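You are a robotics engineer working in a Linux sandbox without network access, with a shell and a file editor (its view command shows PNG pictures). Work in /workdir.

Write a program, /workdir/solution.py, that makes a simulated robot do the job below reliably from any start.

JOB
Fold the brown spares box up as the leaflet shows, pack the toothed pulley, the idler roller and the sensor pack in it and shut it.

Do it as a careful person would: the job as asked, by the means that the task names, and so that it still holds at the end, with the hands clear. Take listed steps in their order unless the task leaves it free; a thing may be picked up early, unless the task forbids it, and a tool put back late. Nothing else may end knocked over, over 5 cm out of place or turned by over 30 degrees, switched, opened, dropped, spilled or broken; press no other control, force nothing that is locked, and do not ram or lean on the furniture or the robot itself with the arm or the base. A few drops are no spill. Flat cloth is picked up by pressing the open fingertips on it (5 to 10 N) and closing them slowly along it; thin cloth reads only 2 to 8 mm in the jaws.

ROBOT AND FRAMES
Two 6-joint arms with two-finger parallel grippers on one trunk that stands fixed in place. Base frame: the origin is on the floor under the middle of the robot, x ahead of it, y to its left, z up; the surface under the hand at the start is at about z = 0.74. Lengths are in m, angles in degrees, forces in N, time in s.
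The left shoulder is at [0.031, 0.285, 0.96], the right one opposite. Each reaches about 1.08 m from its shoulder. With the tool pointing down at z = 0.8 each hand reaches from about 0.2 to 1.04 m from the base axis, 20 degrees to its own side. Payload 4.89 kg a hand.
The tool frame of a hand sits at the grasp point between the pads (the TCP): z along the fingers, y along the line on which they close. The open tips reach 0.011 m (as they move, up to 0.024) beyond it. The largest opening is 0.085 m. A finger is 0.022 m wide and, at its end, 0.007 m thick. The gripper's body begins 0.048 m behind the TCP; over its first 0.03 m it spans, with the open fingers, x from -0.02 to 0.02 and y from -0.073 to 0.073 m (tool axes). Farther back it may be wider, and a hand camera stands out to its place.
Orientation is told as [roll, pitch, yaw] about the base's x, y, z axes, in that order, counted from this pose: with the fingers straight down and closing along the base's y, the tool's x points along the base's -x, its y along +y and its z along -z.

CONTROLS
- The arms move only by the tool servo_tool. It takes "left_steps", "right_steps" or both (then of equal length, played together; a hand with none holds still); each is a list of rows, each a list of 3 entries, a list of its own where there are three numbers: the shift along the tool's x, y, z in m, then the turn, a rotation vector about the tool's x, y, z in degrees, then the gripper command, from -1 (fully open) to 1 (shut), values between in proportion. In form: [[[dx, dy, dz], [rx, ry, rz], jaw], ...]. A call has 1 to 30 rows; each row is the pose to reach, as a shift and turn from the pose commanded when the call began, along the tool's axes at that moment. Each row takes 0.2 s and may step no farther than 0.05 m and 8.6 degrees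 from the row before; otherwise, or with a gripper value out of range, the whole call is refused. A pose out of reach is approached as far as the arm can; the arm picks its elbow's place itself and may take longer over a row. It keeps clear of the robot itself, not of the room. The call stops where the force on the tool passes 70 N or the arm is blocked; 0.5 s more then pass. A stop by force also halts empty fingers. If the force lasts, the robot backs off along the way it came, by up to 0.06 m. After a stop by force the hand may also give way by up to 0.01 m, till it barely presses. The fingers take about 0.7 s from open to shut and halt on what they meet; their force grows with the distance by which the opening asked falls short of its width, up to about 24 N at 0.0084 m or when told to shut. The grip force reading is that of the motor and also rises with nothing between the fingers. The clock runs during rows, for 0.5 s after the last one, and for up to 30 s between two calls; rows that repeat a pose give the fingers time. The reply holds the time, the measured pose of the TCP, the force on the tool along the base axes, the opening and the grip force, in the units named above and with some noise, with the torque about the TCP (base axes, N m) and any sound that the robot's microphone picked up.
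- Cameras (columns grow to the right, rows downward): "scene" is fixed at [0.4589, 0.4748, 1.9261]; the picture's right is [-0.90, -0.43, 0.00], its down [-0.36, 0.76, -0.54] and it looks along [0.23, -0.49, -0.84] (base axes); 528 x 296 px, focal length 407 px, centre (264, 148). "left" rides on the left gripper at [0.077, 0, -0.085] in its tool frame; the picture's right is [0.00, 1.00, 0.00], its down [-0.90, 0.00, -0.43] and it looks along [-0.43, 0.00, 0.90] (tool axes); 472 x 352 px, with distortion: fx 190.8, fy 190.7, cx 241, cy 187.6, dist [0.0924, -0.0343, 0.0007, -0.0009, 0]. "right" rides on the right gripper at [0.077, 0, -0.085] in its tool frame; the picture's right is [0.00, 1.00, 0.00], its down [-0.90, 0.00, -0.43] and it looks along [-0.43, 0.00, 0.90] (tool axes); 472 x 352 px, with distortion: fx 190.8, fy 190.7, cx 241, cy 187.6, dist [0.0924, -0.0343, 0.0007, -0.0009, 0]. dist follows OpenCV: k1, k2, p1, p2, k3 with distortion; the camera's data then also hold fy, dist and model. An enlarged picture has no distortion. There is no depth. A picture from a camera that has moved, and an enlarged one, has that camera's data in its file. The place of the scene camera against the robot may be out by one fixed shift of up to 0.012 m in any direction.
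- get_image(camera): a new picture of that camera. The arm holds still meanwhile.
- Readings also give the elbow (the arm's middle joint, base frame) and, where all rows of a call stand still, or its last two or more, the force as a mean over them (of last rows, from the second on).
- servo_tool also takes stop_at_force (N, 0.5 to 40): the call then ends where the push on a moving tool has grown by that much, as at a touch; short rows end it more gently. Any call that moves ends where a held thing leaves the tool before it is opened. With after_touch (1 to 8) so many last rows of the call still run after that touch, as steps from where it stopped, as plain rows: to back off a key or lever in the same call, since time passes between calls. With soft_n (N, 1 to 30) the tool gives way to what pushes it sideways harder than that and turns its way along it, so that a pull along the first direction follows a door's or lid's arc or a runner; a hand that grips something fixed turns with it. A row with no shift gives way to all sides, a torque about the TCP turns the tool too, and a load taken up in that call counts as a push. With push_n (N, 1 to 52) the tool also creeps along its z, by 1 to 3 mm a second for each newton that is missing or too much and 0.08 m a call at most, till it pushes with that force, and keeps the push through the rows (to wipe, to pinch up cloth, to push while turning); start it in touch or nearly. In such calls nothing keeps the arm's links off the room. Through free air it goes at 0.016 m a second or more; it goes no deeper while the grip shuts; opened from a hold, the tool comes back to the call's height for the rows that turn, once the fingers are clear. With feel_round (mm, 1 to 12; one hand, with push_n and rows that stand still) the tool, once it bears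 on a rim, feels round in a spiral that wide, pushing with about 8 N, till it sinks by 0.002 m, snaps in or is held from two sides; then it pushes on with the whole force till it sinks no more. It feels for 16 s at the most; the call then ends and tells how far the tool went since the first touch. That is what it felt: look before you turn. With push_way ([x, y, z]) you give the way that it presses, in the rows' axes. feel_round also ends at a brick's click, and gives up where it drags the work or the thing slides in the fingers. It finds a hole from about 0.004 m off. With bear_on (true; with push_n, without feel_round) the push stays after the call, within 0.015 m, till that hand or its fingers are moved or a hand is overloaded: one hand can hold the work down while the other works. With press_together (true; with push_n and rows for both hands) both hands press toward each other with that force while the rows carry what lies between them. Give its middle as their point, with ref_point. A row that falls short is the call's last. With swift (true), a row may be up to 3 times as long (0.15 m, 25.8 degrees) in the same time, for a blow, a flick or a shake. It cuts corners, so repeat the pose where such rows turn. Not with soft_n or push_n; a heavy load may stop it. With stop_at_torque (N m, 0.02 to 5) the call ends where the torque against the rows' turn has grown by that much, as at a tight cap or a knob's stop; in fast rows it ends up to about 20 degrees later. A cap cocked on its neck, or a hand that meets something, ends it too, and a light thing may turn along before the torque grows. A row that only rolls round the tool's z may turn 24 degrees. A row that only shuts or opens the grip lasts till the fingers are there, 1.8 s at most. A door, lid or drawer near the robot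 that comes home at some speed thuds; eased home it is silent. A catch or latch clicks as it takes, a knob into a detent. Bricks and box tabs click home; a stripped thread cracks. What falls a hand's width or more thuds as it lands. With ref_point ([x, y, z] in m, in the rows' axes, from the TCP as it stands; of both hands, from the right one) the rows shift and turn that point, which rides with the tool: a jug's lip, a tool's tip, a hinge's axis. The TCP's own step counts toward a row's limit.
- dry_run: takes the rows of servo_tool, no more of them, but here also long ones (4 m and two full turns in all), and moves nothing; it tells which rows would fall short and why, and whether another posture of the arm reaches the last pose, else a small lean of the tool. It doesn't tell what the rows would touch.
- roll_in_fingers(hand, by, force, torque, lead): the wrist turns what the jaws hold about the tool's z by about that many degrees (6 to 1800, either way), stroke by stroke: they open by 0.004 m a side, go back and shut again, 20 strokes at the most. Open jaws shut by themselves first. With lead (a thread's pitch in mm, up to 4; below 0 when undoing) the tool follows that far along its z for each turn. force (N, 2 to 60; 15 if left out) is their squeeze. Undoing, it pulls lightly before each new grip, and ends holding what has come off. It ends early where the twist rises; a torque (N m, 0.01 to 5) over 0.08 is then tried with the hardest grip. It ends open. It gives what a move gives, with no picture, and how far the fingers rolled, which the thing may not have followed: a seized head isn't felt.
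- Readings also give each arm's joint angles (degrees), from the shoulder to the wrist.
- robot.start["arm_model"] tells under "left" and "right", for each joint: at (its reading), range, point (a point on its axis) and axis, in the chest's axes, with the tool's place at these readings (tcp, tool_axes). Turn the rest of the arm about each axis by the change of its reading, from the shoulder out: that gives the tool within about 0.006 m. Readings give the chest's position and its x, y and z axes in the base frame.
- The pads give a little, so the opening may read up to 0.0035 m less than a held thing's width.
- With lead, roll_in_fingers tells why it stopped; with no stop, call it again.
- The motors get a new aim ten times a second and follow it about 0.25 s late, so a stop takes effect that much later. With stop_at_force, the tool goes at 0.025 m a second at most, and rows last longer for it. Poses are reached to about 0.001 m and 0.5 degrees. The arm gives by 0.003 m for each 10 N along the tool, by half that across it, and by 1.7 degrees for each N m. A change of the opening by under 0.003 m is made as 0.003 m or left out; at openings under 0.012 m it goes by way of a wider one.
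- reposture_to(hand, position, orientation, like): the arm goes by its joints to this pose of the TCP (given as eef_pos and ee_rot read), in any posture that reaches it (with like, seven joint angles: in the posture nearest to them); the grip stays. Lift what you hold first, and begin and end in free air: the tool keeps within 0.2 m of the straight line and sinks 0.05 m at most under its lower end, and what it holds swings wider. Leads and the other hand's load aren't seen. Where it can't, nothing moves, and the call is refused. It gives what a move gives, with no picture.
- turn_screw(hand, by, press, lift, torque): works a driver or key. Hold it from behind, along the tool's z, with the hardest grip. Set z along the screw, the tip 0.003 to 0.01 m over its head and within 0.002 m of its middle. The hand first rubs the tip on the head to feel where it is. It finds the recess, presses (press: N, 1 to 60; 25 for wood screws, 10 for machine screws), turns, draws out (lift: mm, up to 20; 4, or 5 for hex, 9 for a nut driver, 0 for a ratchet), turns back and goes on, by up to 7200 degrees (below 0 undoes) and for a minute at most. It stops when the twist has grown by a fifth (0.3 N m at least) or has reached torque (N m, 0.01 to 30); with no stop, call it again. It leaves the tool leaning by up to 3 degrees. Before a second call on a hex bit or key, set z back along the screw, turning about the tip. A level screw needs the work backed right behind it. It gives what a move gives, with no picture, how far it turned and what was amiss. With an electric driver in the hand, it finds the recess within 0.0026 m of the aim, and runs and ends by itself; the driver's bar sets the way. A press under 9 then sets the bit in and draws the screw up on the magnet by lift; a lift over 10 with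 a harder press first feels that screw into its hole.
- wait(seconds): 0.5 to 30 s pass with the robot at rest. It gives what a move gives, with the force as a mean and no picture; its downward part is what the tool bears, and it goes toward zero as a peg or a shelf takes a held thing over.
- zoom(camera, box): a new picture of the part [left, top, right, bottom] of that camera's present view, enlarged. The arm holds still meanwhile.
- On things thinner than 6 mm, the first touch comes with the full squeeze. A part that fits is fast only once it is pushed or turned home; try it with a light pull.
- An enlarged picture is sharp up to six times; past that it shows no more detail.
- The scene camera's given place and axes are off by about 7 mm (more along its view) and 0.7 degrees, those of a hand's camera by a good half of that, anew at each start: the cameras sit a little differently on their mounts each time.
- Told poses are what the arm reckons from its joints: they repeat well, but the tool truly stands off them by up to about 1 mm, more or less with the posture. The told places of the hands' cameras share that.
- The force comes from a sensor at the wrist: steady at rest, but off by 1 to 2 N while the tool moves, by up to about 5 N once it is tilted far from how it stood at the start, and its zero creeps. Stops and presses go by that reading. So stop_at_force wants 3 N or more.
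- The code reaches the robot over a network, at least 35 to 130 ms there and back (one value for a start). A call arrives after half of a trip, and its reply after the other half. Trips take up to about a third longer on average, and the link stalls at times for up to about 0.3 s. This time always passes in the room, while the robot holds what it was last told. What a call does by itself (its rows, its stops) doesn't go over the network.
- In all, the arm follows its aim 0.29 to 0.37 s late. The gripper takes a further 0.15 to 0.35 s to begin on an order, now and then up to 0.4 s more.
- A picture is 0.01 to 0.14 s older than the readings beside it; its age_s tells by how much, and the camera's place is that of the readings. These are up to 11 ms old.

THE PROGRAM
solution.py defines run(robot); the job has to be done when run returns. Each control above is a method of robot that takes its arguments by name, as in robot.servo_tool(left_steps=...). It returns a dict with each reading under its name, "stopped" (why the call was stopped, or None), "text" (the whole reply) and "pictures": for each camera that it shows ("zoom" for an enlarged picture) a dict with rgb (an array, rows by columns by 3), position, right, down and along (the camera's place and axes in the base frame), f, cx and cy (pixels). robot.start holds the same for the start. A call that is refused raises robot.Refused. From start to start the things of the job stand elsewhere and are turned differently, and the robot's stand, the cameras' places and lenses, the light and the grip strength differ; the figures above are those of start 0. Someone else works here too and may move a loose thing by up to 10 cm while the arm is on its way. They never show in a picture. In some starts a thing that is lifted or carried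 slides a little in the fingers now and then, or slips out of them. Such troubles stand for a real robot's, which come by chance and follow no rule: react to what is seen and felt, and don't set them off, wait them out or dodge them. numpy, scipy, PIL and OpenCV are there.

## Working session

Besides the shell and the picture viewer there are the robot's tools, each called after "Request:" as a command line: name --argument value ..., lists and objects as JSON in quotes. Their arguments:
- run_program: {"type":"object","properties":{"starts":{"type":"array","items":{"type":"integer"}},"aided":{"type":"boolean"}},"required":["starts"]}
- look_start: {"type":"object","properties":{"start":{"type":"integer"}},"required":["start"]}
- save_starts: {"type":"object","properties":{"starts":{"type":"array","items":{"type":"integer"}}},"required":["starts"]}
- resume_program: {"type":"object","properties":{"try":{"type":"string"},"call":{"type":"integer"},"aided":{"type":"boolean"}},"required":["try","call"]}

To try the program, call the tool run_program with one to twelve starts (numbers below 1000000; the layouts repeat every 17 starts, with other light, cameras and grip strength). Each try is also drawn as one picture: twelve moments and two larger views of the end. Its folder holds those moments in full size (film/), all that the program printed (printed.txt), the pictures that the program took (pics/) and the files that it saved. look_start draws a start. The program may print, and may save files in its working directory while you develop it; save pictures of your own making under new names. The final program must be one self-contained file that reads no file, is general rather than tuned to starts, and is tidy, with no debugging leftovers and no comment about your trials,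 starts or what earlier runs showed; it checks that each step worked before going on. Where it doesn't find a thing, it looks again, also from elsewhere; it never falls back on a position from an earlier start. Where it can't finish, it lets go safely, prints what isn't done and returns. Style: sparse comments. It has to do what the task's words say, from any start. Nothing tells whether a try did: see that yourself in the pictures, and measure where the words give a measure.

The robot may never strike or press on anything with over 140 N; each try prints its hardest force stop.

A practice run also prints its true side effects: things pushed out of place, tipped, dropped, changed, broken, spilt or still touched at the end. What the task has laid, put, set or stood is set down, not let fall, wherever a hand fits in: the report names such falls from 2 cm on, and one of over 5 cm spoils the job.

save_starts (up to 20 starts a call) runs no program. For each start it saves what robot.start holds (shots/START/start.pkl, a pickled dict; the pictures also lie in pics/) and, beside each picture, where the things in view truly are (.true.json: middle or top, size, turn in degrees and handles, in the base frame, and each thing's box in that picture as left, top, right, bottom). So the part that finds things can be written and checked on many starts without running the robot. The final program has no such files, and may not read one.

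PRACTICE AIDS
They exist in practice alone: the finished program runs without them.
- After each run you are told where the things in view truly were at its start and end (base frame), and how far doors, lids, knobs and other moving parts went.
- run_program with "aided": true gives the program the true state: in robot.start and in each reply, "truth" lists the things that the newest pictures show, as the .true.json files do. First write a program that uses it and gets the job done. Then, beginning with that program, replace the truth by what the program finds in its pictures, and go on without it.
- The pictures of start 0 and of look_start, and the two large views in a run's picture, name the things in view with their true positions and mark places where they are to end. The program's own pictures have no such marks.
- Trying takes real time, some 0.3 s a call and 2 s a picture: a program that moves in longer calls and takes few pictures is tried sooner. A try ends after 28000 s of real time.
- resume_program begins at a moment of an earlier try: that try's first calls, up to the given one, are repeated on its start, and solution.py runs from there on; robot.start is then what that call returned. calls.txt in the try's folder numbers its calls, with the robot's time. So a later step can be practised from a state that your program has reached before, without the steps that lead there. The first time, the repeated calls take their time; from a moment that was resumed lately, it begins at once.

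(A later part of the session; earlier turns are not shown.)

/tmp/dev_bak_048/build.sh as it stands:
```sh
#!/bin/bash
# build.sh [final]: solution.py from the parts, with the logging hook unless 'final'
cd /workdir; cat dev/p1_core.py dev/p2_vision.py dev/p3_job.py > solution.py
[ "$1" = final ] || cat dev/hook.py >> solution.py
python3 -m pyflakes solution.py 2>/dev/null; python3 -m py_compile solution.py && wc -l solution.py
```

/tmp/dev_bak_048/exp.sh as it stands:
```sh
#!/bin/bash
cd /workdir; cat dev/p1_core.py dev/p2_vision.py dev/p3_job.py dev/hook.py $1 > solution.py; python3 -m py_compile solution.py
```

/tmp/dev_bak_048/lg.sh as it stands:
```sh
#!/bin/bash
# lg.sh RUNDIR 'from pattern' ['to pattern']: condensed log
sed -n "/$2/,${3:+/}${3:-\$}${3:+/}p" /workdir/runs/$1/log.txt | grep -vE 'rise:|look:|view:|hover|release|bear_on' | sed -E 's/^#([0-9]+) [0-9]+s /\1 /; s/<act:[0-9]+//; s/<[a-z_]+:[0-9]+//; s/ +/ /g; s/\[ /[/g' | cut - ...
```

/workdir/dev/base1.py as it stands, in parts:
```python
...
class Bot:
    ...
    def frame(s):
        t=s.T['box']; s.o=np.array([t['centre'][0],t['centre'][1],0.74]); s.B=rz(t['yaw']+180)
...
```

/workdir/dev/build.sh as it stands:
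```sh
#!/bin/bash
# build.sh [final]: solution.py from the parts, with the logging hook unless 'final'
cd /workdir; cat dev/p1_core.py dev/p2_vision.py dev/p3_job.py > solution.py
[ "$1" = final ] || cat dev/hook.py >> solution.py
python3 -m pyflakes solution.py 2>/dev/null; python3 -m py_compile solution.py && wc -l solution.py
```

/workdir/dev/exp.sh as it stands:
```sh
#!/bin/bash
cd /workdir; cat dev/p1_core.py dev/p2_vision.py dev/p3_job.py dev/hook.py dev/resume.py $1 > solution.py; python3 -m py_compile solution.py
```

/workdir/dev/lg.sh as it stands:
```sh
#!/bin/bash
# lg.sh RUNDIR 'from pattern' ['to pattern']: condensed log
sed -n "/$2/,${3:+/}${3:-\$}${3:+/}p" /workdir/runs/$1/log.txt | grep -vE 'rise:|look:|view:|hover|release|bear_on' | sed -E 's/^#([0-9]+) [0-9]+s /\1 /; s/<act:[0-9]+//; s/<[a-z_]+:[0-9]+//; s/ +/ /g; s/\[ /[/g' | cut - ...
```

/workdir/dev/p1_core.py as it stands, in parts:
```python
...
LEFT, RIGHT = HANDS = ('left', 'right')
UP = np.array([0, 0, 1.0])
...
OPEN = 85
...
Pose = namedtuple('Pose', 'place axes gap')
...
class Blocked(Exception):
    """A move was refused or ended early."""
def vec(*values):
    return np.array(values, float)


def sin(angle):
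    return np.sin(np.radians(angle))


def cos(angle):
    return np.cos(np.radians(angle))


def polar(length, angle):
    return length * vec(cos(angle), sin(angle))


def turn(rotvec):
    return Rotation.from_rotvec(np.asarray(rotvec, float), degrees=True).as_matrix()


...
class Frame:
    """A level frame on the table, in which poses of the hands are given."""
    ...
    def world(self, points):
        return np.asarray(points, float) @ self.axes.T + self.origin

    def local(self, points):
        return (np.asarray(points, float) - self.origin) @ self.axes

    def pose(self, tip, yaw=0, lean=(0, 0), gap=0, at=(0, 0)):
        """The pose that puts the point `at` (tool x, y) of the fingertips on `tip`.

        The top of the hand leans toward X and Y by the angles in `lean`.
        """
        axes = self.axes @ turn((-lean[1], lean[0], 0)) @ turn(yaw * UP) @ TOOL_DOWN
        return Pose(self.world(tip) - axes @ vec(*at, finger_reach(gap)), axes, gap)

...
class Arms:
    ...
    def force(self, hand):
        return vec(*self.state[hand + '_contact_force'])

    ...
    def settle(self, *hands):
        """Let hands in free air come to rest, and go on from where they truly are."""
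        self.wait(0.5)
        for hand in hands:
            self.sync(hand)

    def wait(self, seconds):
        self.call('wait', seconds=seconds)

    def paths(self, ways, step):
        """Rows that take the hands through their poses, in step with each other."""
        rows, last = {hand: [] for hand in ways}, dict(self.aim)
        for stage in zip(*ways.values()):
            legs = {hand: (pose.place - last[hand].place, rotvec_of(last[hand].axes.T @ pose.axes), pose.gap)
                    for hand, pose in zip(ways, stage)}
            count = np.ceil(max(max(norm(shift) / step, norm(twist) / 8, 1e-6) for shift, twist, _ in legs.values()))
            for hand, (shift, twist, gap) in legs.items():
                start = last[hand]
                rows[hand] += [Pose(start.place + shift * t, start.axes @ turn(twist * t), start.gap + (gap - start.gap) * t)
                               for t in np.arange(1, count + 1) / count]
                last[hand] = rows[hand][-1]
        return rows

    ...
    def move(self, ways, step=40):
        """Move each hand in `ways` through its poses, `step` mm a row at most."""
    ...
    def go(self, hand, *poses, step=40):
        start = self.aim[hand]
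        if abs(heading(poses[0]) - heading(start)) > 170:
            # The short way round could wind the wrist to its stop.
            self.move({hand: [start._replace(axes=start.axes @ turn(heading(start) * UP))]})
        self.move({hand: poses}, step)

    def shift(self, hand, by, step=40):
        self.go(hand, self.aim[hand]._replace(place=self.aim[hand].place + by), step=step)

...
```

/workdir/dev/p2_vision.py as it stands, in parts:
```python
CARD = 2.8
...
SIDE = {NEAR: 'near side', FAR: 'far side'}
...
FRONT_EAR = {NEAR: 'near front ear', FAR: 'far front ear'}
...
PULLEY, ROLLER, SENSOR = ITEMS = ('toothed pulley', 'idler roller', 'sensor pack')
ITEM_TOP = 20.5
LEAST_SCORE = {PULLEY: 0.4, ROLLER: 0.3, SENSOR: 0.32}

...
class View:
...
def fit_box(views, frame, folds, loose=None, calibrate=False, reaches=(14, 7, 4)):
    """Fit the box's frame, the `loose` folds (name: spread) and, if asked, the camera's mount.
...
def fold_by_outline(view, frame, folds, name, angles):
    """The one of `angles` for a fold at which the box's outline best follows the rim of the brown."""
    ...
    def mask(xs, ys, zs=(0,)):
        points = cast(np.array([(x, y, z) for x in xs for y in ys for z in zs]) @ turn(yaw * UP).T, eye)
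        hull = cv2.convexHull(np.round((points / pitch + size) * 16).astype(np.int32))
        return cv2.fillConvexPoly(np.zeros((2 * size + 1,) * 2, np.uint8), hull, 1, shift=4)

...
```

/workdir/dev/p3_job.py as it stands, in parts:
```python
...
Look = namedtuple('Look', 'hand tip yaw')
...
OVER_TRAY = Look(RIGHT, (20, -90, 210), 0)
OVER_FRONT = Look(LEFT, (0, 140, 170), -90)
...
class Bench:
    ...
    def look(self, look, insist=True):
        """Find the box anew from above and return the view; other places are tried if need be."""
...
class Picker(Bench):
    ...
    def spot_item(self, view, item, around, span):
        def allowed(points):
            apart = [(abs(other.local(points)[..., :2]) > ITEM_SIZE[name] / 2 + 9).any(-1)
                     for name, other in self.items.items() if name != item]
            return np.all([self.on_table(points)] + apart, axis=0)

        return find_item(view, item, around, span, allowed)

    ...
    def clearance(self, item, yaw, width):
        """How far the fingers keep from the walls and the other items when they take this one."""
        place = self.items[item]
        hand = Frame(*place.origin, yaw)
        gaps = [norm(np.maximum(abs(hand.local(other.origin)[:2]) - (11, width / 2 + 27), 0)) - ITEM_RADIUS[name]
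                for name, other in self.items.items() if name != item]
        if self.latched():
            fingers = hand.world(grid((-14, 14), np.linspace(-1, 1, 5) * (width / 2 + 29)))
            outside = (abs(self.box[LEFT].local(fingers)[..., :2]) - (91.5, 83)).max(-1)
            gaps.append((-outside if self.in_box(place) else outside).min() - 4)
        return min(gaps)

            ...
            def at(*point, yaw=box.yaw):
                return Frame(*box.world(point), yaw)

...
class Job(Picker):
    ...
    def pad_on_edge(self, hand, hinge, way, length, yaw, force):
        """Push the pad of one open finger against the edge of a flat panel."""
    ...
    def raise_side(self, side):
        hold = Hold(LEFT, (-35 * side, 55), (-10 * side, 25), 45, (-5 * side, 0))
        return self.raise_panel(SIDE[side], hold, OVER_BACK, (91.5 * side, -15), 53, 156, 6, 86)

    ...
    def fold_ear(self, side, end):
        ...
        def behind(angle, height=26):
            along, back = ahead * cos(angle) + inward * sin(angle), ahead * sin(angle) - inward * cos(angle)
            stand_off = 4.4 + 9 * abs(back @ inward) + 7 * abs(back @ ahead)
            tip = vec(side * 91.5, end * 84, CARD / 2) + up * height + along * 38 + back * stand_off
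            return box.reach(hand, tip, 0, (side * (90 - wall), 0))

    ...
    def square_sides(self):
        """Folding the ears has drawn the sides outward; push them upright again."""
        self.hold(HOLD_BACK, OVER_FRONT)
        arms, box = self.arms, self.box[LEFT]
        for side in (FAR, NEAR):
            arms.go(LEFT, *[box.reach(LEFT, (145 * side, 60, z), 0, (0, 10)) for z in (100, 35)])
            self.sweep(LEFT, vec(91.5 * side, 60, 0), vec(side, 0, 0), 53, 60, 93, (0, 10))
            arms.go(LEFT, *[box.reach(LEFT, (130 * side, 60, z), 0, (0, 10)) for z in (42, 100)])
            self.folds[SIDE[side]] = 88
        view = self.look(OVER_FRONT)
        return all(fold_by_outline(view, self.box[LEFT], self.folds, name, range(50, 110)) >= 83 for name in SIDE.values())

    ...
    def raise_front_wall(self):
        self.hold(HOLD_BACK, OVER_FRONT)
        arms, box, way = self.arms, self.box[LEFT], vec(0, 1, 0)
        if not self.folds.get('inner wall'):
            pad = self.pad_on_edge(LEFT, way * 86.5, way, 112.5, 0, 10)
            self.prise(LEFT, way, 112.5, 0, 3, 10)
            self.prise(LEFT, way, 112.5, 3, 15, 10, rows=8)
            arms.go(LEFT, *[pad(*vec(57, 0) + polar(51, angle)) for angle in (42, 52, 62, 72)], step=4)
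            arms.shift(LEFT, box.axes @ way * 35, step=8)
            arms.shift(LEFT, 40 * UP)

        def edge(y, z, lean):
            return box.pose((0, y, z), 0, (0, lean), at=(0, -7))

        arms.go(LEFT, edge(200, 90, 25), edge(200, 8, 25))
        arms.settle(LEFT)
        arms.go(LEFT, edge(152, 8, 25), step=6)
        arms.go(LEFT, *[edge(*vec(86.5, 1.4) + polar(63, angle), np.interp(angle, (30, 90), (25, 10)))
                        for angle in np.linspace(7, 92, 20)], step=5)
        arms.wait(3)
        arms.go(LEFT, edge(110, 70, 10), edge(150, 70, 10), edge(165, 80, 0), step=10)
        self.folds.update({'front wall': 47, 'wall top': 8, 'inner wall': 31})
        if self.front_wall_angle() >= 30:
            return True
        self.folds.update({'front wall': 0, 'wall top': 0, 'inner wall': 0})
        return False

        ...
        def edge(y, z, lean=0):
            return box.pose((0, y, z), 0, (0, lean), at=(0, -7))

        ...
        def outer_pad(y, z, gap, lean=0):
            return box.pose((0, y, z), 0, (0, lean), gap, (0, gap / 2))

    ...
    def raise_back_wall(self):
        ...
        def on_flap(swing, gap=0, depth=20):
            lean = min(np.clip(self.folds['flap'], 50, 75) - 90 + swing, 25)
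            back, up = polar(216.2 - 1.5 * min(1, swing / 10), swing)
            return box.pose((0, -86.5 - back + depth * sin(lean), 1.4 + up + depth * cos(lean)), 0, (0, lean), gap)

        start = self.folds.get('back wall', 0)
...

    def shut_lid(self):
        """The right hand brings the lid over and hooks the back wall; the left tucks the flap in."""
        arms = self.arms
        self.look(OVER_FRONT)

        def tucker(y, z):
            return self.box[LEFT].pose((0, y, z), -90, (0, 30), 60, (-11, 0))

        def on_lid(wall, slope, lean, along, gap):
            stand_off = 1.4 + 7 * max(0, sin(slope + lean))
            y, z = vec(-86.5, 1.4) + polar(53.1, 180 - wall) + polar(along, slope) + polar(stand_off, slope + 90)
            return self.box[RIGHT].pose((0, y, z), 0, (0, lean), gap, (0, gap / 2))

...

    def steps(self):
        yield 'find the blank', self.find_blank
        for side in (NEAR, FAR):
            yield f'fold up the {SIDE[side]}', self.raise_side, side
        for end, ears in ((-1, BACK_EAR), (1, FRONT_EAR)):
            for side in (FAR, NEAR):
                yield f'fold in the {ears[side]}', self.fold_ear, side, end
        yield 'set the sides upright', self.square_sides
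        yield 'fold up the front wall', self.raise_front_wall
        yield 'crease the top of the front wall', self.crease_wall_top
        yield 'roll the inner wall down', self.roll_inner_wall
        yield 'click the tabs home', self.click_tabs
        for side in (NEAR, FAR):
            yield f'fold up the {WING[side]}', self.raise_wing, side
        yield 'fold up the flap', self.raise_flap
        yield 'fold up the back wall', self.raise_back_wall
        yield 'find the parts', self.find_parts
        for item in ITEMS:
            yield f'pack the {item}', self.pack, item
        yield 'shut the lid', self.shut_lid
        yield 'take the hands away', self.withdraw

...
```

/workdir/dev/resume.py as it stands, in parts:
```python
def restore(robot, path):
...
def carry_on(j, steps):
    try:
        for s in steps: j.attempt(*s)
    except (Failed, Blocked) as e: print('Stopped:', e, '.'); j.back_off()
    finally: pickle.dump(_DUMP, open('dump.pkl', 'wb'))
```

```bash
cd /workdir; grep -E 'DROP|==.*->|short|span (90|300)|lay_flat|pick:' runs/061_start2/log.txt | grep -vE 'find_items|rise' | sed -E 's/ (FL|LID|NW|BW|NB|FB|FS|NS|FW|FWg|WT|IW|NF|FF)=[-0-9]+//g; s/find_item //; s/toothed |idler | pack//; s/ +/ /g; s/<[a-z_]+:[0-9]+//; s/STOP.*/STOP/; s/span //; s/^#[0-9]+ [0-9]+s//' | cut -c1-100 | uniq | head -75
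```

```text
 home_in:919 L[140.1 402.2 154.5] F[-0.1 -0.2 -0.2] g85 
 home_in:924 L[150.5 391.2 72.3] F[ 0.2 -0.1 0.3] g85 
 pick:942 L[151. 390.9 68.9] F[ 0.2 0.1 -0.4] g68 
 pick:944 L[151.1 391.1 7.7] F[ 0.4 -0.5 0.2] g68 
 pick:948 L[151.1 391.1 -0. ] F[ 0.5 -0.3 0.2] g41 
DROP pulley 74 [ 0.1 29.8 13. ] -18.0 tilt 180
 lay_flat:1056 L[-0.2 58.6 82.2] F[ 0.1 0.1 -0.1] g85 
 lay_flat:1058 L[ 0.1 58. 26.7] F[-0.4 -0.2 0.3] g85 
 lay_flat:1059 L[ 0. 57.9 13.9] F[-0.1 -0.1 0.3] g0 box[ 0.3 -0.2] 
 pulley 90 [ 550.7 -116.7] 0 true [0.551, -0.117, 0.753] -15.0 tilt 180
== the toothed pulley -> False #489
 home_in:919 L[-11.4 35.4 156.4] F[ 0.5 -0.1 -0.2] g85 
 home_in:924 L[ 0. 26. 75.1] F[ 0.2 0.1 -0.4] g85 
 pick:942 L[-0.3 26.6 71.9] F[ 0.4 -0.3 -0.4] g68 
 pick:944 L[-0.2 26.9 9.7] F[ 0.1 -0.3 0. ] g68 
 pick:948 L[-0.2 26.9 2.2] F[ 0.2 -0.4 0.1] g40 
 pulley 90 [ 508.7 -133. ] 0 true [0.509, -0.132, 0.753] 44.0 tilt 180
== the toothed pulley -> True #514
 home_in:919 L[ 21.5 400. 153.1] F[ 0. -0.9 -0.3] g85 
 home_in:924 L[ 30.5 388.7 72.9] F[-0. 0.1 -0.1] g85 
 pick:942 L[ 29.7 389. 68.6] F[ 0.2 -0.2 -0.2] g64 
 pick:944 L[ 30.2 389.1 6.6] F[ 0.4 -0.3 0. ] g64 
 pick:948 L[ 30.6 389.2 0.1] F[-0.2 -0.2 0.4] g38 
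DROP roller 68 [-0.1 66.8 22. ] 179.0 tilt 90
 lay_flat:1056 L[ 0.4 57.4 81.9] F[ 0. -0.5 0. ] g85 
 lay_flat:1058 L[ 0.6 57.5 26.5] F[ 0.3 -0.5 0.1] g85 
 lay_flat:1059 L[ 0.6 57.4 13.7] F[ 0.4 -0.3 0. ] g38 
 lay_flat:1061 L[-0.6 47.9 17.2] F[ 2.5 -0.4 1.8] g38 
 lay_flat:1062 L[-0.4 45.4 20.4] F[2.1 0. 2.3] g54 
 roller 90 NONE true [0.551, -0.109, 0.753] -163.0 tilt 180
 roller 300 [ 550. -110.] 0 true [0.551, -0.109, 0.753] -163.0 tilt 180
== the idler roller -> False #551
 home_in:919 L[-11.4 43.4 156.4] F[ 0.6 -0.1 -0.2] g83 
 home_in:924 L[-0.8 32.5 75.8] F[ 0.2 -0.5 0.2] g83 
 pick:942 L[-0.1 33.4 71.6] F[ 0.2 -0.3 -0.3] g64 
 pick:944 L[-0.7 32.7 9.2] F[0.2 0.1 0.2] g64 
 pick:948 L[-0.8 32.7 2.8] F[ 0. -0.6 0.3] g37 
 roller 90 [ 596.6 -132.9] 0 true [0.596, -0.134, 0.753] 136.0 tilt 180
== the idler roller -> True #576
 home_in:919 L[281.4 300.2 155.2] F[ 0. -1. -0.5] g85 
 home_in:924 L[292.2 290.3 72. ] F[-0.3 -0.3 -0.1] g85 
 pick:942 L[292.9 292.2 69.3] F[ 0.4 -0.6 -0.9] g66 
 pick:944 L[292.9 291.3 6.8] F[ 0.1 -0.7 0.1] g66 
 pick:948 L[292.7 291.3 -0.2] F[ 0.3 -0.7 0.2] g40 
DROP sensor 70 [ 1.1 58.8 23. ] 180.0 tilt 90
 lay_flat:1056 L[-0.1 58.2 81.7] F[ 0.1 0. -0.4] g85 
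 lay_flat:1058 L[ 0. 58. 26.9] F[ 0.2 -0.3 0.3] g85 
 lay_flat:1059 L[ 0.1 57.9 14.1] F[ 0.3 -0.2 -0.1] g66 
 lay_flat:1061 L[-0.2 47.9 17.4] F[1.9 0. 2.9] g66 
 lay_flat:1062 L[-0.2 40.5 26.9] F[ 2. -0.9 2.3] g83 
 sensor 90 [ 550.6 -102.9] -6 true [0.551, -0.103, 0.763] 176.0 tilt 140
== the sensor pack -> False #610
 home_in:919 L[ -9.9 50.6 156.9] F[ 0.6 -1.1 -0.2] g83 
 home_in:924 L[ 1.7 39.7 74.9] F[-0.1 -0.4 0.6] g83 
 home_in:919 L[ 0.6 30.1 156.5] F[ 0.2 -0.5 -1. ] g83 
 home_in:924 L[ 2.1 40.1 75.5] F[ 0.2 -0.5 -0.1] g83 
 home_in:919 L[ -3.3 31.2 156.2] F[ 0.3 -0.8 -0.5] g83 
 home_in:924 L[ 0.9 38.7 75.8] F[ 0.2 -0.9 0.1] g83 
 home_in:919 L[ -1.9 31.6 157.1] F[ 0.6 -0.5 -0.7] g83 
 home_in:924 L[ 2.2 39. 75.6] F[ 0.2 -0.4 -0.1] g83 
 lay_flat:1056 L[-0.1 58.8 81.8] F[-0.1 -0.4 -0.1] g83 
 lay_flat:1058 L[-0.3 58.3 26.2] F[-0.2 -0.8 0.3] g83 
 lay_flat:1059 L[-0.3 58.3 13.5] F[ 0.1 -0.4 0.2] g66 
 lay_flat:1061 L[ 0.4 47.3 17.7] F[ 1.6 -0.3 5.9] g66 
 lay_flat:1062 L[ 0.5 39.7 26.4] F[ 1.9 -0.7 2.2] g83 
 sensor 90 [ 552.5 -115.1] -3 true [0.55, -0.116, 0.753] 177.0 tilt 180
== the sensor pack -> True #651
== shut the lid -> True #681
== take the hands away -> True #683
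```

```bash
cd /workdir/dev; sed -i 's/{PULLEY: 0.4, ROLLER/{PULLEY: 0.44, ROLLER/' p2_vision.py; python3 - <<'E'
P='p3_job.py'
s=open(P).read(); a=s.index('    def shut_lid(self):'); b=s.index('    def steps(self):')
open(P,'w').write(s[:a]+'''    def on_lid(self, wall, slope, lean, along, gap):
        """The right hand's leading finger on the outside of the lid, `along` from its hinge."""
        stand_off = 1.4 + 7 * max(0, sin(slope + lean))
        y, z = vec(-86.5, 1.4) + polar(53.1, 180 - wall) + polar(along, slope) + polar(stand_off, slope + 90)
        return self.box[RIGHT].pose((0, y, z), 0, (0, lean), gap, (0, gap / 2))

    def hooked(self, slope, wall=90, most_lean=40):
        """One finger on the lid, the other behind the back wall."""
        y, z = vec(1.4, 5.5) + polar(81, slope) + polar(1.4, slope + 90)
        return self.on_lid(wall, slope, -min(most_lean, np.degrees(np.arctan2(z, y))), 81, OPEN)

    def bring_lid_over(self):
        arms, box, bent = self.arms, self.box[RIGHT], self.folds['lid'] > 30
        arms.go(RIGHT, *[box.pose((0, y, z), 0, (0, -50)) for y, z in ((-355, 210), (-355, 40), (-285, 40))], step=30)
        arms.settle(RIGHT)
        self.folds.update({'back wall': 55, 'lid': 52})
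        if bent:
            # Once its crease has given, the lid no longer takes the back wall along.
            arms.go(RIGHT, box.pose((0, -200, 75), 0, (0, -65), OPEN), step=15)
            arms.go(RIGHT, *[self.hooked(70 - 34 * t, 40 + 50 * t, 65) for t in np.linspace(0, 1, 6)], step=8)
        else:
            arms.go(RIGHT, *[self.on_lid(wall, 180 - wall, -50, 143, 0) for wall in (15, 25, 35, 45)], step=15)
            arms.go(RIGHT, *[self.on_lid(45 + 45 * t, 135 - 45 * t, -50 + 10 * t, 143 - 62 * t, OPEN * t)
                             for t in np.linspace(0.2, 1, 5)], step=15)
        for slopes in ((80, 70, 60), (52, 44), (36, 30, 25))[2 * bent:]:
            arms.go(RIGHT, *map(self.hooked, slopes), step=8)
            if arms.force(RIGHT)[2] > 8:
                raise Blocked('a wing met the side')

    def shut_lid(self):
        """The right hand brings the lid over and hooks the back wall; the left tucks the flap in."""
        arms = self.arms

        def tucker(y, z):
            return self.box[LEFT].pose((0, y, z), -90, (0, 30), 60, (-11, 0))

        def on_flap(slope, fold, along):
            on_face = polar(along, slope - fold) + polar(1.4, slope - fold + 90)
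            return tucker(*vec(-86.5, 54.5) + polar(163.1, slope) + on_face)

        if self.folds['lid'] > 30:
            self.clear_lid()
        self.look(OVER_FRONT)
        arms.go(LEFT, tucker(130, 110), tucker(120, 60), tucker(100, 42))
        arms.settle(LEFT)
        arms.go(LEFT, tucker(89.5, 42), step=3)
        if self.folds['lid'] < 30:
            backed = self.box[LEFT]
            self.look(OVER_TRAY)
            if norm(self.box[LEFT].origin - backed.origin) > 8:
                return False
        self.bring_lid_over()
        box = self.box[RIGHT]
        arms.go(LEFT, tucker(115, 50), tucker(125, 100), step=20)
        arms.go(LEFT, *[on_flap(25, fold, 25) for fold in (30, 50, 60, 75, 90, 106)], step=5)
        slopes = np.linspace(25, 12.5, 8)[1:]
        arms.move({RIGHT: [self.hooked(slope) for slope in slopes],
                   LEFT: [on_flap(slope, 106, 15 + 0.4 * slope) for slope in slopes]})
        arms.shift(LEFT, box.axes @ (0, 30, 10), step=5)
        arms.shift(LEFT, box.axes @ (0, 60, 60))
        for slope in (8, 4, 0):
            arms.go(RIGHT, self.hooked(slope), step=2)
            if arms.force(RIGHT)[2] > 9:
                break
        if slope > 4:
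            raise Blocked('the flap met the front wall')
        arms.wait(4)
        arms.shift(RIGHT, box.axes @ (0, -5, 30), step=5)
        self.folds.update({'back wall': 88, 'lid': 91, 'flap': 89})
        view = self.look(Look(RIGHT, (-40, -40, 130), 0))
        return fold_by_outline(view, self.box[RIGHT], self.folds, 'lid', range(40, 96)) >= 88

    def clear_lid(self):
        """Let a lid that did not shut spring back."""
        self.arms.shift(LEFT, self.box[LEFT].axes @ (0, 50, 0))
        self.arms.go(RIGHT, *[self.box[RIGHT].pose((0, y, z), 0, (0, -40), OPEN) for y, z in ((-180, 130), (-300, 150))], step=15)
        self.arms.wait(3)
        self.folds.update({'back wall': 55, 'lid': 52, 'flap': 58})

'''+s[b:])
E
grep -h -E 'shut_lid:[0-9]+.* R\[' ../runs/058_start{17,18,20,25,28,30}/log.txt | awk '{print $3,$4,$5,$6,$7,$8,$9,$10,$11,$12}' | sed 's/<act.*R\[/ R[/' | sort | awk '{k=$1; c[k]++; if (c[k]<=18) print}' | tail -26 | cut -c1-70; ls ../runs/054_start2/state*|tail -4
```

```text
shut_lid:1340 R[ 1.
shut_lid:1340<act:1465 L[ 0.2 83. 64. ] F[ 1.5 2.4 -2.4]
shut_lid:1344 R[ -0. -47.1 52.3] F[ 0.4 -1.2 2.7] g85
shut_lid:1344 R[ -0.1 -47.4 54.7] F[ 1.4 -2.2 3.3] g85
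shut_lid:1344 R[ -0.1 -48. 52. ] F[-0.2 -1.4 1.8] g85
shut_lid:1344 R[ -0.1 -48. 53.8] F[-0.1 0.5 1.8] g85 NB=90
shut_lid:1344 R[ -0.1 -48. 59.2] F[ 1.2 -0.6 0.6] g85
shut_lid:1344 R[ -0.1 -49. 58.2] F[-0.5 -2.7 1. ] g85
shut_lid:1344 R[ -0.2 -48.1 58.2] F[ 0.4 -2.3 3.8] g85
shut_lid:1344 R[ -0.2 -48.3 53.4] F[-1.3 0.3 1.7] g85 LID=91
shut_lid:1344 R[ -0.3 -48.1 56.2] F[ 0.7 -0.6 0.8] g85
shut_lid:1344 R[ -0.3 -48.4 59.6] F[-0.6 -1.7 1.9] g85 LID=83
shut_lid:1344 R[ 0. -47.9 56.7] F[-0. 0.3 2.2] g85 NB=89
shut_lid:1344 R[ 0.1 -48. 53.5] F[ 0.1 -1.3 1.4] g85
shut_lid:1344 R[ 0.2 -47.9 59.8] F[ 1.3 -1.2 2. ]
shut_lid:1344 R[ 0.2 -48.2 55.1] F[-0.6 -1.8 2. ] g85
shut_lid:1344 R[ 0.3 -48.6 58.2] F[ 0.8 -1.6 2.7] g85
shut_lid:1344 R[ 0.4 -47.7 56. ] F[ 0.2 -0.5 1.
shut_lid:1344 R[ 0.6 -48.2 55.3] F[ 0.5 -1. 3.4] g85
shut_lid:1344 R[ 0.7 -48.3 52.1] F[-0.2 -0.6 3.3] g85 FL=88
shut_lid:1348 R[ -0.2 -53. 82.7] F[ 0.1 0.3 -0.4] g85
shut_lid:1348 R[ -0.4 -53.3 81.5] F[ 0.2 -0.7 0.2] g85
shut_lid:1348 R[ -0.8 -53. 82.9] F[-0.3 -1.5 -0.6] g85 
shut_lid:1348 R[ 0.1 -52.9 82.9] F[ 0.6 0.3 -0.6] g85
shut_lid:1348 R[ 0.3 -52.2 80.9] F[ 0.9 -0. 0.8] g85
shut_lid:1348 R[ 0.4 -52.6 81.4] F[ 0.3 -0.6 0.9] g85
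../runs/054_start2/state_513.pkl
../runs/054_start2/state_541.pkl
../runs/054_start2/state_571.pkl
../runs/054_start2/state_98.pkl
```

```bash
cd /workdir/dev; python3 - <<'E'
def sub(path, old, new):
    s=open(path).read(); assert s.count(old)==1,(path,old,s.count(old)); open(path,'w').write(s.replace(old,new))
P='p3_job.py'
sub(P,'''        if self.folds['lid'] > 30:
            self.clear_lid()
        self.look(OVER_FRONT)
''','''        bent = self.folds['lid'] > 30
        if bent:
            arms.shift(LEFT, self.box[LEFT].axes @ (0, 50, 0))
            arms.go(RIGHT, *[self.box[RIGHT].pose((0, y, 140), 0, (0, -40), OPEN) for y in (-180, -300)], step=15)
        self.look(OVER_FRONT, insist=not bent)
''')
sub(P,"        if self.folds['lid'] < 30:\n","        if not bent:\n")
sub(P,"self.bring_lid_over()","self.bring_lid_over(bent)")
sub(P,'''    def bring_lid_over(self):
        arms, box, bent = self.arms, self.box[RIGHT], self.folds['lid'] > 30
''','''    def bring_lid_over(self, bent):
        arms, box = self.arms, self.box[RIGHT]
''')
s=open(P).read(); a=s.index('    def clear_lid(self):'); b=s.index('    def steps(self):'); open(P,'w').write(s[:a]+s[b:])
sub(P,'''        view = self.look(Look(RIGHT, (-40, -40, 130), 0))
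        return fold_by_outline(view, self.box[RIGHT], self.folds, 'lid', range(40, 96)) >= 88
''','''        view = self.look(Look(RIGHT, (-40, -40, 130), 0), insist=False)
        fit = fit_box([view], self.box[RIGHT], self.folds)
        return fit and fold_by_outline(view, fit[0], self.folds, 'lid', range(40, 96)) >= 88
''')
E
cat > /tmp/e2.py <<'E'
def run(robot):
    j, steps = restore(robot, '/workdir/runs/054_start2/state_541.pkl')
    over = j.bring_lid_over; n = [0]; go = j.arms.go; move = j.arms.move
    def injected(bent):
        n[0] += 1; over(bent)
        if n[0] == 1: raise Blocked('injected')
    j.bring_lid_over = injected
    def move2(ways, step=40):
        if n[0] == 2 and LEFT in ways and (len(ways[LEFT]) == 6 or len(ways) == 2):
            ways = {h: w for h, w in ways.items() if h == RIGHT}
            if not ways: return
        move(ways, step)
    j.arms.move = move2
    carry_on(j, steps)
E
./exp.sh /tmp/e2.py
```

```text
(no output)
```

Request:
resume_program --try "054_start2" --call 541 --aided true

```text
start 2: the program ran to its end; ended at 1070 s after 77 calls; force stops 0; side effects: none; picture: runs/062_start2/film.png
truly, at the start (base frame, m): brown spares box middle [0.596, -0.085, 0.741], turned 166.0 degrees; toothed pulley middle [0.705, 0.247, 0.75], turned 14.0 degrees; brown spares box inside top [0.595, -0.087, 0.743], turned 166.0 degrees; idler roller middle [0.585, 0.245, 0.75], turned 175.0 degrees; sensor pack middle [0.844, 0.145, 0.75], turned 96.0 degrees; brown spares box left back ear middle [0.683, -0.223, 0.741], turned to 0.0 degrees (shut 90.0, open 0.0); brown spares box inner wall middle [0.637, 0.082, 0.741], turned to -0.0 degrees (shut 90.0, open 0.0); brown spares box left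 lid wing middle [0.646, -0.329, 0.741], turned to 0.0 degrees (shut 90.0, open 0.0); brown spares box back wall middle [0.568, -0.195, 0.741], turned to -0.0 degrees (shut 90.0, open 0.0); brown spares box wall top middle [0.63, 0.054, 0.741], turned to -0.0 degrees (shut 90.0, open 0.0); brown spares box left side middle [0.711, -0.114, 0.741], turned to 0.0 degrees (shut 90.0, open 0.0); brown spares box lid middle [0.542, -0.3, 0.741], turned to 0.0 degrees (shut 90.0, open 0.0); brown spares box front wall middle [0.623, 0.025, 0.741], turned to -0.0 degrees (shut 90.0, open 0.0); brown spares box right front ear middle [0.508, 0.053, 0.741], turned to -0.0 degrees (shut 90.0, open 0.0); brown spares box lid flap middle [0.517, -0.4, 0.741], turned to 0.0 degrees (shut 90.0, open 0.0); brown spares box right back ear middle [0.454, -0.166, 0.741], turned to 0.0 degrees (shut 90.0, open 0.0)
truly, at the end (base frame, m): brown spares box middle [0.552, -0.142, 0.741], turned 180.0 degrees; toothed pulley middle [0.509, -0.133, 0.753], turned 14.0 degrees; brown spares box inside top [0.552, -0.144, 0.743], turned 180.0 degrees; idler roller middle [0.598, -0.133, 0.753], turned 175.0 degrees; sensor pack middle [0.553, -0.185, 0.753], turned 180.0 degrees; brown spares box back wall middle [0.552, -0.23, 0.768], turned to 87.5 degrees (shut 90.0, open 0.0); brown spares box right back ear middle [0.49, -0.226, 0.768], turned to 89.5 degrees (shut 90.0, open 0.0); brown spares box wall top middle [0.552, -0.059, 0.794], turned to 92.2 degrees (shut 90.0, open 0.0); brown spares box left back ear middle [0.614, -0.226, 0.768], turned to 89.5 degrees (shut 90.0, open 0.0); brown spares box front wall middle [0.552, -0.056, 0.768], turned to 89.5 degrees (shut 90.0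, open 0.0); brown spares box inner wall middle [0.552, -0.063, 0.768], turned to 87.1 degrees (shut 90.0, open 0.0)
truly, parts that move: brown spares box left back ear turns from 90 (shut) to 0 (open) degrees: 0 at the start, 0 to 91 on the way, 89.5 at the end; brown spares box inner wall turns from 90 (shut) to 0 (open) degrees: -0 at the start, -0 to 87.1 on the way, 87.1 at the end; brown spares box left lid wing turns from 90 (shut) to 0 (open) degrees: 0 at the start, 0 to 96.2 on the way, 95.1 at the end; brown spares box back wall turns from 90 (shut) to 0 (open) degrees: -0 at the start, -0 to 90.5 on the way, 87.5 at the end; brown spares box wall top turns from 90 (shut) to 0 (open) degrees: -0 at the start, -0 to 92.8 on the way, 92.2 at the end; brown spares box left side turns from 90 (shut) to 0 (open) degrees: 0 at the start, 0 to 89.6 on the way, 89.6 at the end; brown spares box lid turns from 90 (shut) to 0 (open) degrees: 0 at the start, 0 to 91.4 on the way, 91.4 at the end; brown spares box front wall turns from 90 (shut) to 0 (open) degrees: -0 at the start, -0 to 90.5 on the way, 89.5 at the end
```

```bash
cd /workdir; dev/lg.sh 062_start2 'EXC' | grep -vE 'glance' | cut -c1-130 | head -70
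```

```text
== shut the lid -> EXC Blocked('injected')
558 back_off:820 L[-0.4 113.3 61.9] F[-1.5 -0.5 -1.5] g60 
561 back_off:820 R[-0.2 -66.3 96.5] F[-2.4 0.7 -1. ] g85 BW=86 LID=50 
562 back_off:821 R[-0.3 -66.2 96.5] F[-2.7 0.6 -1.5] g85 
== shut the lid
564 shut_lid:1366 L[-0.4 163.3 130.3] F[-1.8 -0.9 -1.9] g60 
565 shut_lid:1367 R[-0. -299.3 140.2] F[-3.3 1.2 -1.6] g85 BW=47 LID=34 
 fit_box [550.7 -143.5 740. ] -0.4 err[-1.3 -1.5 -0.4] NB=94/92 FB=92/90 NW=103/95 FWg=102/96 FL=60/57 BW=40/47 LID=58/34
569 shut_lid:1369 L[-0.4 108.7 36.7] F[-1.7 0.2 -1.2] g61 box[1.3 1.5] 
570 shut_lid:1370 R[-0.7 -298.3 140. ] F[-2.8 1. -1.6] g85 
571 shut_lid:1371 L[0.1 99. 36.6] F[-2. 0.6 -1.7] g61 box[1.3 0.5] 
572 bring_lid_over:1337 R[-0.7 -284.9 40. ] F[-4.4 1.1 -2.2] g0 
573 bring_lid_over:1338 R[-0.6 -284.8 40. ] F[-4.4 1.1 -2.1] g0 
574 bring_lid_over:1342 R[0. -200.3 75.4] F[-5.5 1.2 -2.6] g85 
575 bring_lid_over:1343 R[0.5 -55.1 77. ] F[-3.6 -0.1 -0.7] g85 BW=90 LID=53 
576 bring_lid_over:1349 R[-0.2 -50.9 70.1] F[-2.3 -0.7 0.1] g85 LID=64 
577 shut_lid:1379 L[0.3 134.5 94.2] F[-1.9 -0.5 -1.8] g61 
578 shut_lid:1382 R[0.1 -48.8 61.9] F[-2.6 0.5 0.8] g85 LID=76 
579 shut_lid:1384 L[0. 164.1 104.5] F[-2. -0.5 -1.6] g61 
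580 shut_lid:1385 L[0.3 224.9 164.6] F[-1.7 -0.9 -1.8] g61 
581 shut_lid:1387 R[-0. -47.6 58.8] F[-1.2 -0.2 1.3] g85 LID=81 
582 shut_lid:1387 R[0.1 -47.8 56.3] F[-1.2 -0.1 2.5] g85 FL=52 LID=84 
583 shut_lid:1387 R[0.1 -47.3 55.3] F[-1.5 1. 7.6] g86 LID=86 
584 shut_lid:1392 R[0.1 -47.4 55.1] F[-1.4 0.4 7.7] g86 
585 shut_lid:1393 R[-0.2 -52.7 82.7] F[-0.3 -0.1 0.1] g85 FL=46 BW=86 LID=74 
 fit_box NONE
 search_box [557.4 -100.4 740.2] -3 err[5.4 42.6 -3.4]
 fit_box NONE
 fit_box [552.2 -145.8 740.2] -0.3 err[0.2 -2.8 -0.3] 
 fold_by_outline lid 57 true 61.1
== shut the lid -> False #589 WT=93 IW=87 FW=90 FS=90 FB=89 NS=90 FL=47 NB=89 BW=83 FWg=96 LID=61 NW=95 NF=90
== shut the lid
590 shut_lid:1366 L[-0.1 273.9 164.3] F[-2. -0.6 -1.2] g61 
591 shut_lid:1367 R[0. -300.3 139.9] F[-3.3 1.3 -1.3] g85 BW=52 LID=53 
 fit_box [551. -144.2 740. ] -0.1 err[-1. -1.2 -0.1] NB=94/89 FB=92/88 NW=96/95 FWg=99/96 FL=89/47 BW=85/52 LID=89/53
595 shut_lid:1369 L[0. 109.9 36.8] F[-1.6 0.8 -1.2] g60 
596 shut_lid:1370 R[-1.7 -299.6 139.9] F[-3.8 0.8 -1.9] g85 
597 shut_lid:1371 L[-1.2 99. 36.3] F[-1.5 0.6 -1.8] g60 box[0. 0.2] 
598 bring_lid_over:1337 R[-0.6 -285.5 39.8] F[-4.1 0.8 -1.8] g0 
599 bring_lid_over:1338 R[-0.6 -285.7 39.8] F[-4.3 0.7 -2. ] g0 
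600 bring_lid_over:1342 R[-0. -199.3 74.8] F[-5.5 0.9 -2. ] g85 
601 bring_lid_over:1343 R[0.8 -54.8 77.5] F[-3.3 -0.8 1.2] g87 FB=91 NB=93 BW=88 LID=59 box[1. 2.2] 
602 bring_lid_over:1349 R[1. -50.5 70.7] F[-4.3 -0. 3.7] g85 LID=67 
603 shut_lid:1379 L[-1.3 134.3 94. ] F[-1.9 -0.4 -2.2] g60 
604 shut_lid:1380 L[-0.5 76.5 94.4] F[-2.1 3.8 -0.3] g60 FB=89 FL=100 NB=90 BW=85 LID=72 
605 shut_lid:1382 L[-0.6 83.1 64.2] F[-1.9 2.8 -0.2] g60 R[1.3 -48.5 63.3] F[-1.7 -1.1 6.7] g86 FL=101 LID=81 
606 shut_lid:1384 L[-0.9 112.1 74.5] F[-2. -0.5 -1.8] g60 FL=92 
607 shut_lid:1385 L[-0.8 171.6 134.6] F[-1.9 -0.7 -1.2] g60 
608 shut_lid:1387 R[1.2 -47.4 60.6] F[-3.6 -0.3 6.8] g86 BW=87 LID=84 
609 shut_lid:1387 R[1.3 -47.2 57.7] F[-0.8 1.1 7.4] g86 FL=91 LID=88 
610 shut_lid:1387 R[1.1 -47.3 54.8] F[-0.6 0.9 6.8] g86 FL=88 LID=91 
611 shut_lid:1392 R[1.1 -47.3 54.7] F[-0.6 0.6 7. ] g86 
612 shut_lid:1393 R[0.3 -52.5 82. ] F[-0.6 0.7 -0.3] g85 
 fit_box [552.5 -141.3 740.2] -0.0 err[0.5 0.7 -0. ] NB=94/90 FB=92/90 NW=96/94 FWg=99/95 FL=89/88 BW=89/88 LID=91/91
 fit_box [552.5 -140.9 740.2] 0.0 err[0.5 1.1 0. ] 
 fold_by_outline lid 95 true 91.4
== shut the lid -> True #616 WT=92 IW=87 FW=90 FS=90 FB=90 NS=90 FL=88 NB=90 BW=88 FWg=95 LID=91 NW=94 NF=90
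== take the hands away
617 stand_by:627 L[-18.1 442. 259.9] F[0.1 -0.4 -0.5] g85 box[0.2 0.4] 
618 stand_by:627 R[-17.1 -418.6 259.8] F[-0.6 0.6 0.1] g85 
== take the hands away -> True #618 WT=92 IW=87 FW=90 FS=90 FB=90 NS=90 FL=88 NB=90 BW=88 FWg=95 LID=91 NW=94 NF=90
```

```bash
cd /workdir/dev; ./build.sh final; python3 -m pyflakes ../solution.py; awk 'length>120{print FILENAME": "FNR": "length": "$0}' p*.py; python3 - <<'E'
import re,ast
s=open('/workdir/solution.py').read(); t=ast.parse(s)
names=[n.name for n in ast.walk(t) if isinstance(n,(ast.FunctionDef,ast.ClassDef))]+[x.id for n in t.body if isinstance(n,ast.Assign) for tg in n.targets for x in ast.walk(tg) if isinstance(x,ast.Name)]
print('used once:',[n for n in set(names) if len(re.findall(r'\b'+n+r'\b',s))<2])
E
```

```text
1450 solution.py
p1_core.py: 165: 125:                 rows[hand] += [Pose(start.place + shift * t, start.axes @ turn(twist * t), start.gap + (gap - start.gap) * t)
p2_vision.py: 311: 122:     body, label, code = mask((-33, 33), (-20, 20), (0, -ITEM_TOP)), mask((-33, 33), (-20, -1)), mask((-22, 22), (-13, -7))
p3_job.py: 4: 128: LATCHED_FOLDS = {'front wall': 90, 'wall top': 93, 'inner wall': 86, **dict.fromkeys([*SIDE.values(), *FRONT_EAR.values()], 90)}
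p3_job.py: 75: 122:             farthest = self.station.pose((35, -190, 100), lean=(-10, 20)), self.station.pose((145, 60, 110), lean=(0, 10))
p3_job.py: 159: 124:         travel = [max(norm(frame.world((0, y, 0)) - frames[0].world((0, y, 0))) for y in ends.values()) for frame in frames]
p3_job.py: 392: 124:                 arms.go(LEFT, Pose(stop.world(start.local(grasp.place)), stop.axes @ start.axes.T @ grasp.axes, 0), step=20)
p3_job.py: 430: 122:             return [Frame(*start.origin + 30 * UP, start.yaw), Frame(*spot + 30 * UP, 0 if item == SENSOR else start.yaw)]
p3_job.py: 465: 127:             return [at(from_x, from_y, 30, yaw=start.yaw), *clear, at(0, 150, 30), at(0, 140, 68), at(0, 30, 68), at(x, y, 68)]
p3_job.py: 620: 123:         return all(fold_by_outline(view, self.box[LEFT], self.folds, name, range(50, 110)) >= 83 for name in SIDE.values())
p3_job.py: 667: 122:             return vec(86.5, 1.4) + polar(53, wall) + polar(6.8, wall + 10) + polar(12, wall + 45) + polar(1.4, wall - 45)
p3_job.py: 672: 133:         arms.go(LEFT, edge(74.5, 66, -5), edge(71.5, 60, -10), edge(70.5, 55, -15), edge(70.5, 50, -15), edge(72.5, 39, -15), step=2)
p3_job.py: 695: 123:         arms.go(LEFT, *[outer_pad(*vec(88.5, 1.4) + polar(45, angle), 75, 25) for angle in np.linspace(52, 89, 5)], step=6)
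used once: []
python3.13: No module named pyflakes
```

```bash
cd /workdir/dev; python3 - <<'E'
def sub(path, old, new, n=1):
    s=open(path).read(); assert s.count(old)==n,(path,old,s.count(old)); open(path,'w').write(s.replace(old,new))
sub('p1_core.py','''                start = last[hand]
                rows[hand] += [Pose(start.place + shift * t, start.axes @ turn(twist * t), start.gap + (gap - start.gap) * t)
                               for t in np.arange(1, count + 1) / count]
''','''                place, axes, first_gap = last[hand]
                rows[hand] += [Pose(place + shift * t, axes @ turn(twist * t), first_gap + (gap - first_gap) * t)
                               for t in np.arange(1, count + 1) / count]
''')
sub('p2_vision.py','''    body, label, code = mask((-33, 33), (-20, 20), (0, -ITEM_TOP)), mask((-33, 33), (-20, -1)), mask((-22, 22), (-13, -7))
''','''    body = mask((-33, 33), (-20, 20), (0, -ITEM_TOP))
    label, code = mask((-33, 33), (-20, -1)), mask((-22, 22), (-13, -7))
''')
P='p3_job.py'
sub(P,'''LATCHED_FOLDS = {'front wall': 90, 'wall top': 93, 'inner wall': 86, **dict.fromkeys([*SIDE.values(), *FRONT_EAR.values()], 90)}
''','''SIDE_HINGE = 91.5
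FRONT_HINGE, BACK_HINGE = vec(86.5, CARD / 2), vec(-86.5, CARD / 2)
WALL, LID = 53.1, 163.1
LATCHED_FOLDS = {'front wall': 90, 'wall top': 93, 'inner wall': 86,
                 **dict.fromkeys([*SIDE.values(), *FRONT_EAR.values()], 90)}
''')
sub(P,'''            farthest = self.station.pose((35, -190, 100), lean=(-10, 20)), self.station.pose((145, 60, 110), lean=(0, 10))
''','''            farthest = (self.station.pose((35, -190, 100), lean=(-10, 20)),
                        self.station.pose((145, 60, 110), lean=(0, 10)))
''')
sub(P,'''        travel = [max(norm(frame.world((0, y, 0)) - frames[0].world((0, y, 0))) for y in ends.values()) for frame in frames]
''','''        spots = [(0, y, 0) for y in ends.values()]
        travel = [norm(frame.world(spots) - frames[0].world(spots), axis=1).max() for frame in frames]
''')
sub(P,'''                arms.go(LEFT, Pose(stop.world(start.local(grasp.place)), stop.axes @ start.axes.T @ grasp.axes, 0), step=20)
''','''                pose = Pose(stop.world(start.local(grasp.place)), stop.axes @ start.axes.T @ grasp.axes, 0)
                arms.go(LEFT, pose, step=20)
''')
sub(P,'''            return [Frame(*start.origin + 30 * UP, start.yaw), Frame(*spot + 30 * UP, 0 if item == SENSOR else start.yaw)]
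''','''            yaw = 0 if item == SENSOR else start.yaw
            return [Frame(*start.origin + 30 * UP, start.yaw), Frame(*spot + 30 * UP, yaw)]
''')
sub(P,'''            return [at(from_x, from_y, 30, yaw=start.yaw), *clear, at(0, 150, 30), at(0, 140, 68), at(0, 30, 68), at(x, y, 68)]
''','''            over_wall = [at(0, 150, 30), at(0, 140, 68), at(0, 30, 68)]
            return [at(from_x, from_y, 30, yaw=start.yaw), *clear, *over_wall, at(x, y, 68)]
''')
sub(P,'''        return all(fold_by_outline(view, self.box[LEFT], self.folds, name, range(50, 110)) >= 83 for name in SIDE.values())
''','''        angles = [fold_by_outline(view, self.box[LEFT], self.folds, name, range(50, 110)) for name in SIDE.values()]
        return min(angles) >= 83
''')
sub(P,'''            return vec(86.5, 1.4) + polar(53, wall) + polar(6.8, wall + 10) + polar(12, wall + 45) + polar(1.4, wall - 45)
''','''            top = FRONT_HINGE + polar(WALL, wall) + polar(6.8, wall + 10)
            return top + polar(12, wall + 45) + polar(CARD / 2, wall - 45)
''')
sub(P,'''        arms.go(LEFT, edge(74.5, 66, -5), edge(71.5, 60, -10), edge(70.5, 55, -15), edge(70.5, 50, -15), edge(72.5, 39, -15), step=2)
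''','''        over_top = (74.5, 66, -5), (71.5, 60, -10), (70.5, 55, -15), (70.5, 50, -15), (72.5, 39, -15)
        arms.go(LEFT, *[edge(*spot) for spot in over_top], step=2)
''')
sub(P,'''        arms.go(LEFT, *[outer_pad(*vec(88.5, 1.4) + polar(45, angle), 75, 25) for angle in np.linspace(52, 89, 5)], step=6)
''','''        arc = [FRONT_HINGE + (2, 0) + polar(45, angle) for angle in np.linspace(52, 89, 5)]
        arms.go(LEFT, *[outer_pad(y, z, 75, 25) for y, z in arc], step=6)
''')
sub(P,'edge(*vec(86.5, 1.4) + polar(63, angle)','edge(*FRONT_HINGE + polar(63, angle)')
sub(P,'self.pad_on_edge(LEFT, way * 86.5, way','self.pad_on_edge(LEFT, way * FRONT_HINGE[0], way')
sub(P,'(91.5 * side, -15), 53, 156','(SIDE_HINGE * side, -15), WALL, 156')
sub(P,'vec(side * 91.5, end * 84','vec(side * SIDE_HINGE, end * 84')
sub(P,'vec(91.5 * side, 60, 0), vec(side, 0, 0), 53, 60','vec(SIDE_HINGE * side, 60, 0), vec(side, 0, 0), WALL, 60')
sub(P,'- (91.5, 83)).max','- (SIDE_HINGE, 83)).max')
sub(P,'''            back, up = polar(216.2 - 1.5 * min(1, swing / 10), swing)
            return box.pose((0, -86.5 - back + depth * sin(lean), 1.4 + up + depth * cos(lean)), 0, (0, lean), gap)
''','''            crease = BACK_HINGE + polar(WALL + LID - 1.5 * min(1, swing / 10), 180 - swing)
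            return box.pose((0, *crease + polar(depth, 90 - lean)), 0, (0, lean), gap)
''')
sub(P,'''        stand_off = 1.4 + 7 * max(0, sin(slope + lean))
        y, z = vec(-86.5, 1.4) + polar(53.1, 180 - wall)''','''        stand_off = CARD / 2 + 7 * max(0, sin(slope + lean))
        y, z = BACK_HINGE + polar(WALL, 180 - wall)''')
sub(P,'vec(1.4, 5.5) + polar(81, slope) + polar(1.4, slope + 90)','vec(CARD / 2, 5.5) + polar(81, slope) + polar(CARD / 2, slope + 90)')
sub(P,'polar(1.4, slope - fold + 90)','polar(CARD / 2, slope - fold + 90)')
sub(P,'tucker(*vec(-86.5, 54.5) + polar(163.1, slope) + on_face)','tucker(*BACK_HINGE + (0, WALL) + polar(LID, slope) + on_face)')
sub(P,'''        for slopes in ((80, 70, 60), (52, 44), (36, 30, 25))[2 * bent:]:
''','''        for slopes in ([] if bent else [(80, 70, 60), (52, 44)]) + [(36, 30, 25)]:
''')
sub(P,'''            if arms.force(RIGHT)[2] > 9:
                break
        if slope > 4:
            raise Blocked('the flap met the front wall')
''','''            if arms.force(RIGHT)[2] > 9:
                break
''')
E
awk 'length>120{print FILENAME": "FNR": "length": "$0}' p*.py; grep -nE '86\.5|91\.5|1\.4\b' p3_job.py; ./build.sh
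```

```text
4:SIDE_HINGE = 91.5
5:FRONT_HINGE, BACK_HINGE = vec(86.5, CARD / 2), vec(-86.5, CARD / 2)
1534 solution.py
```

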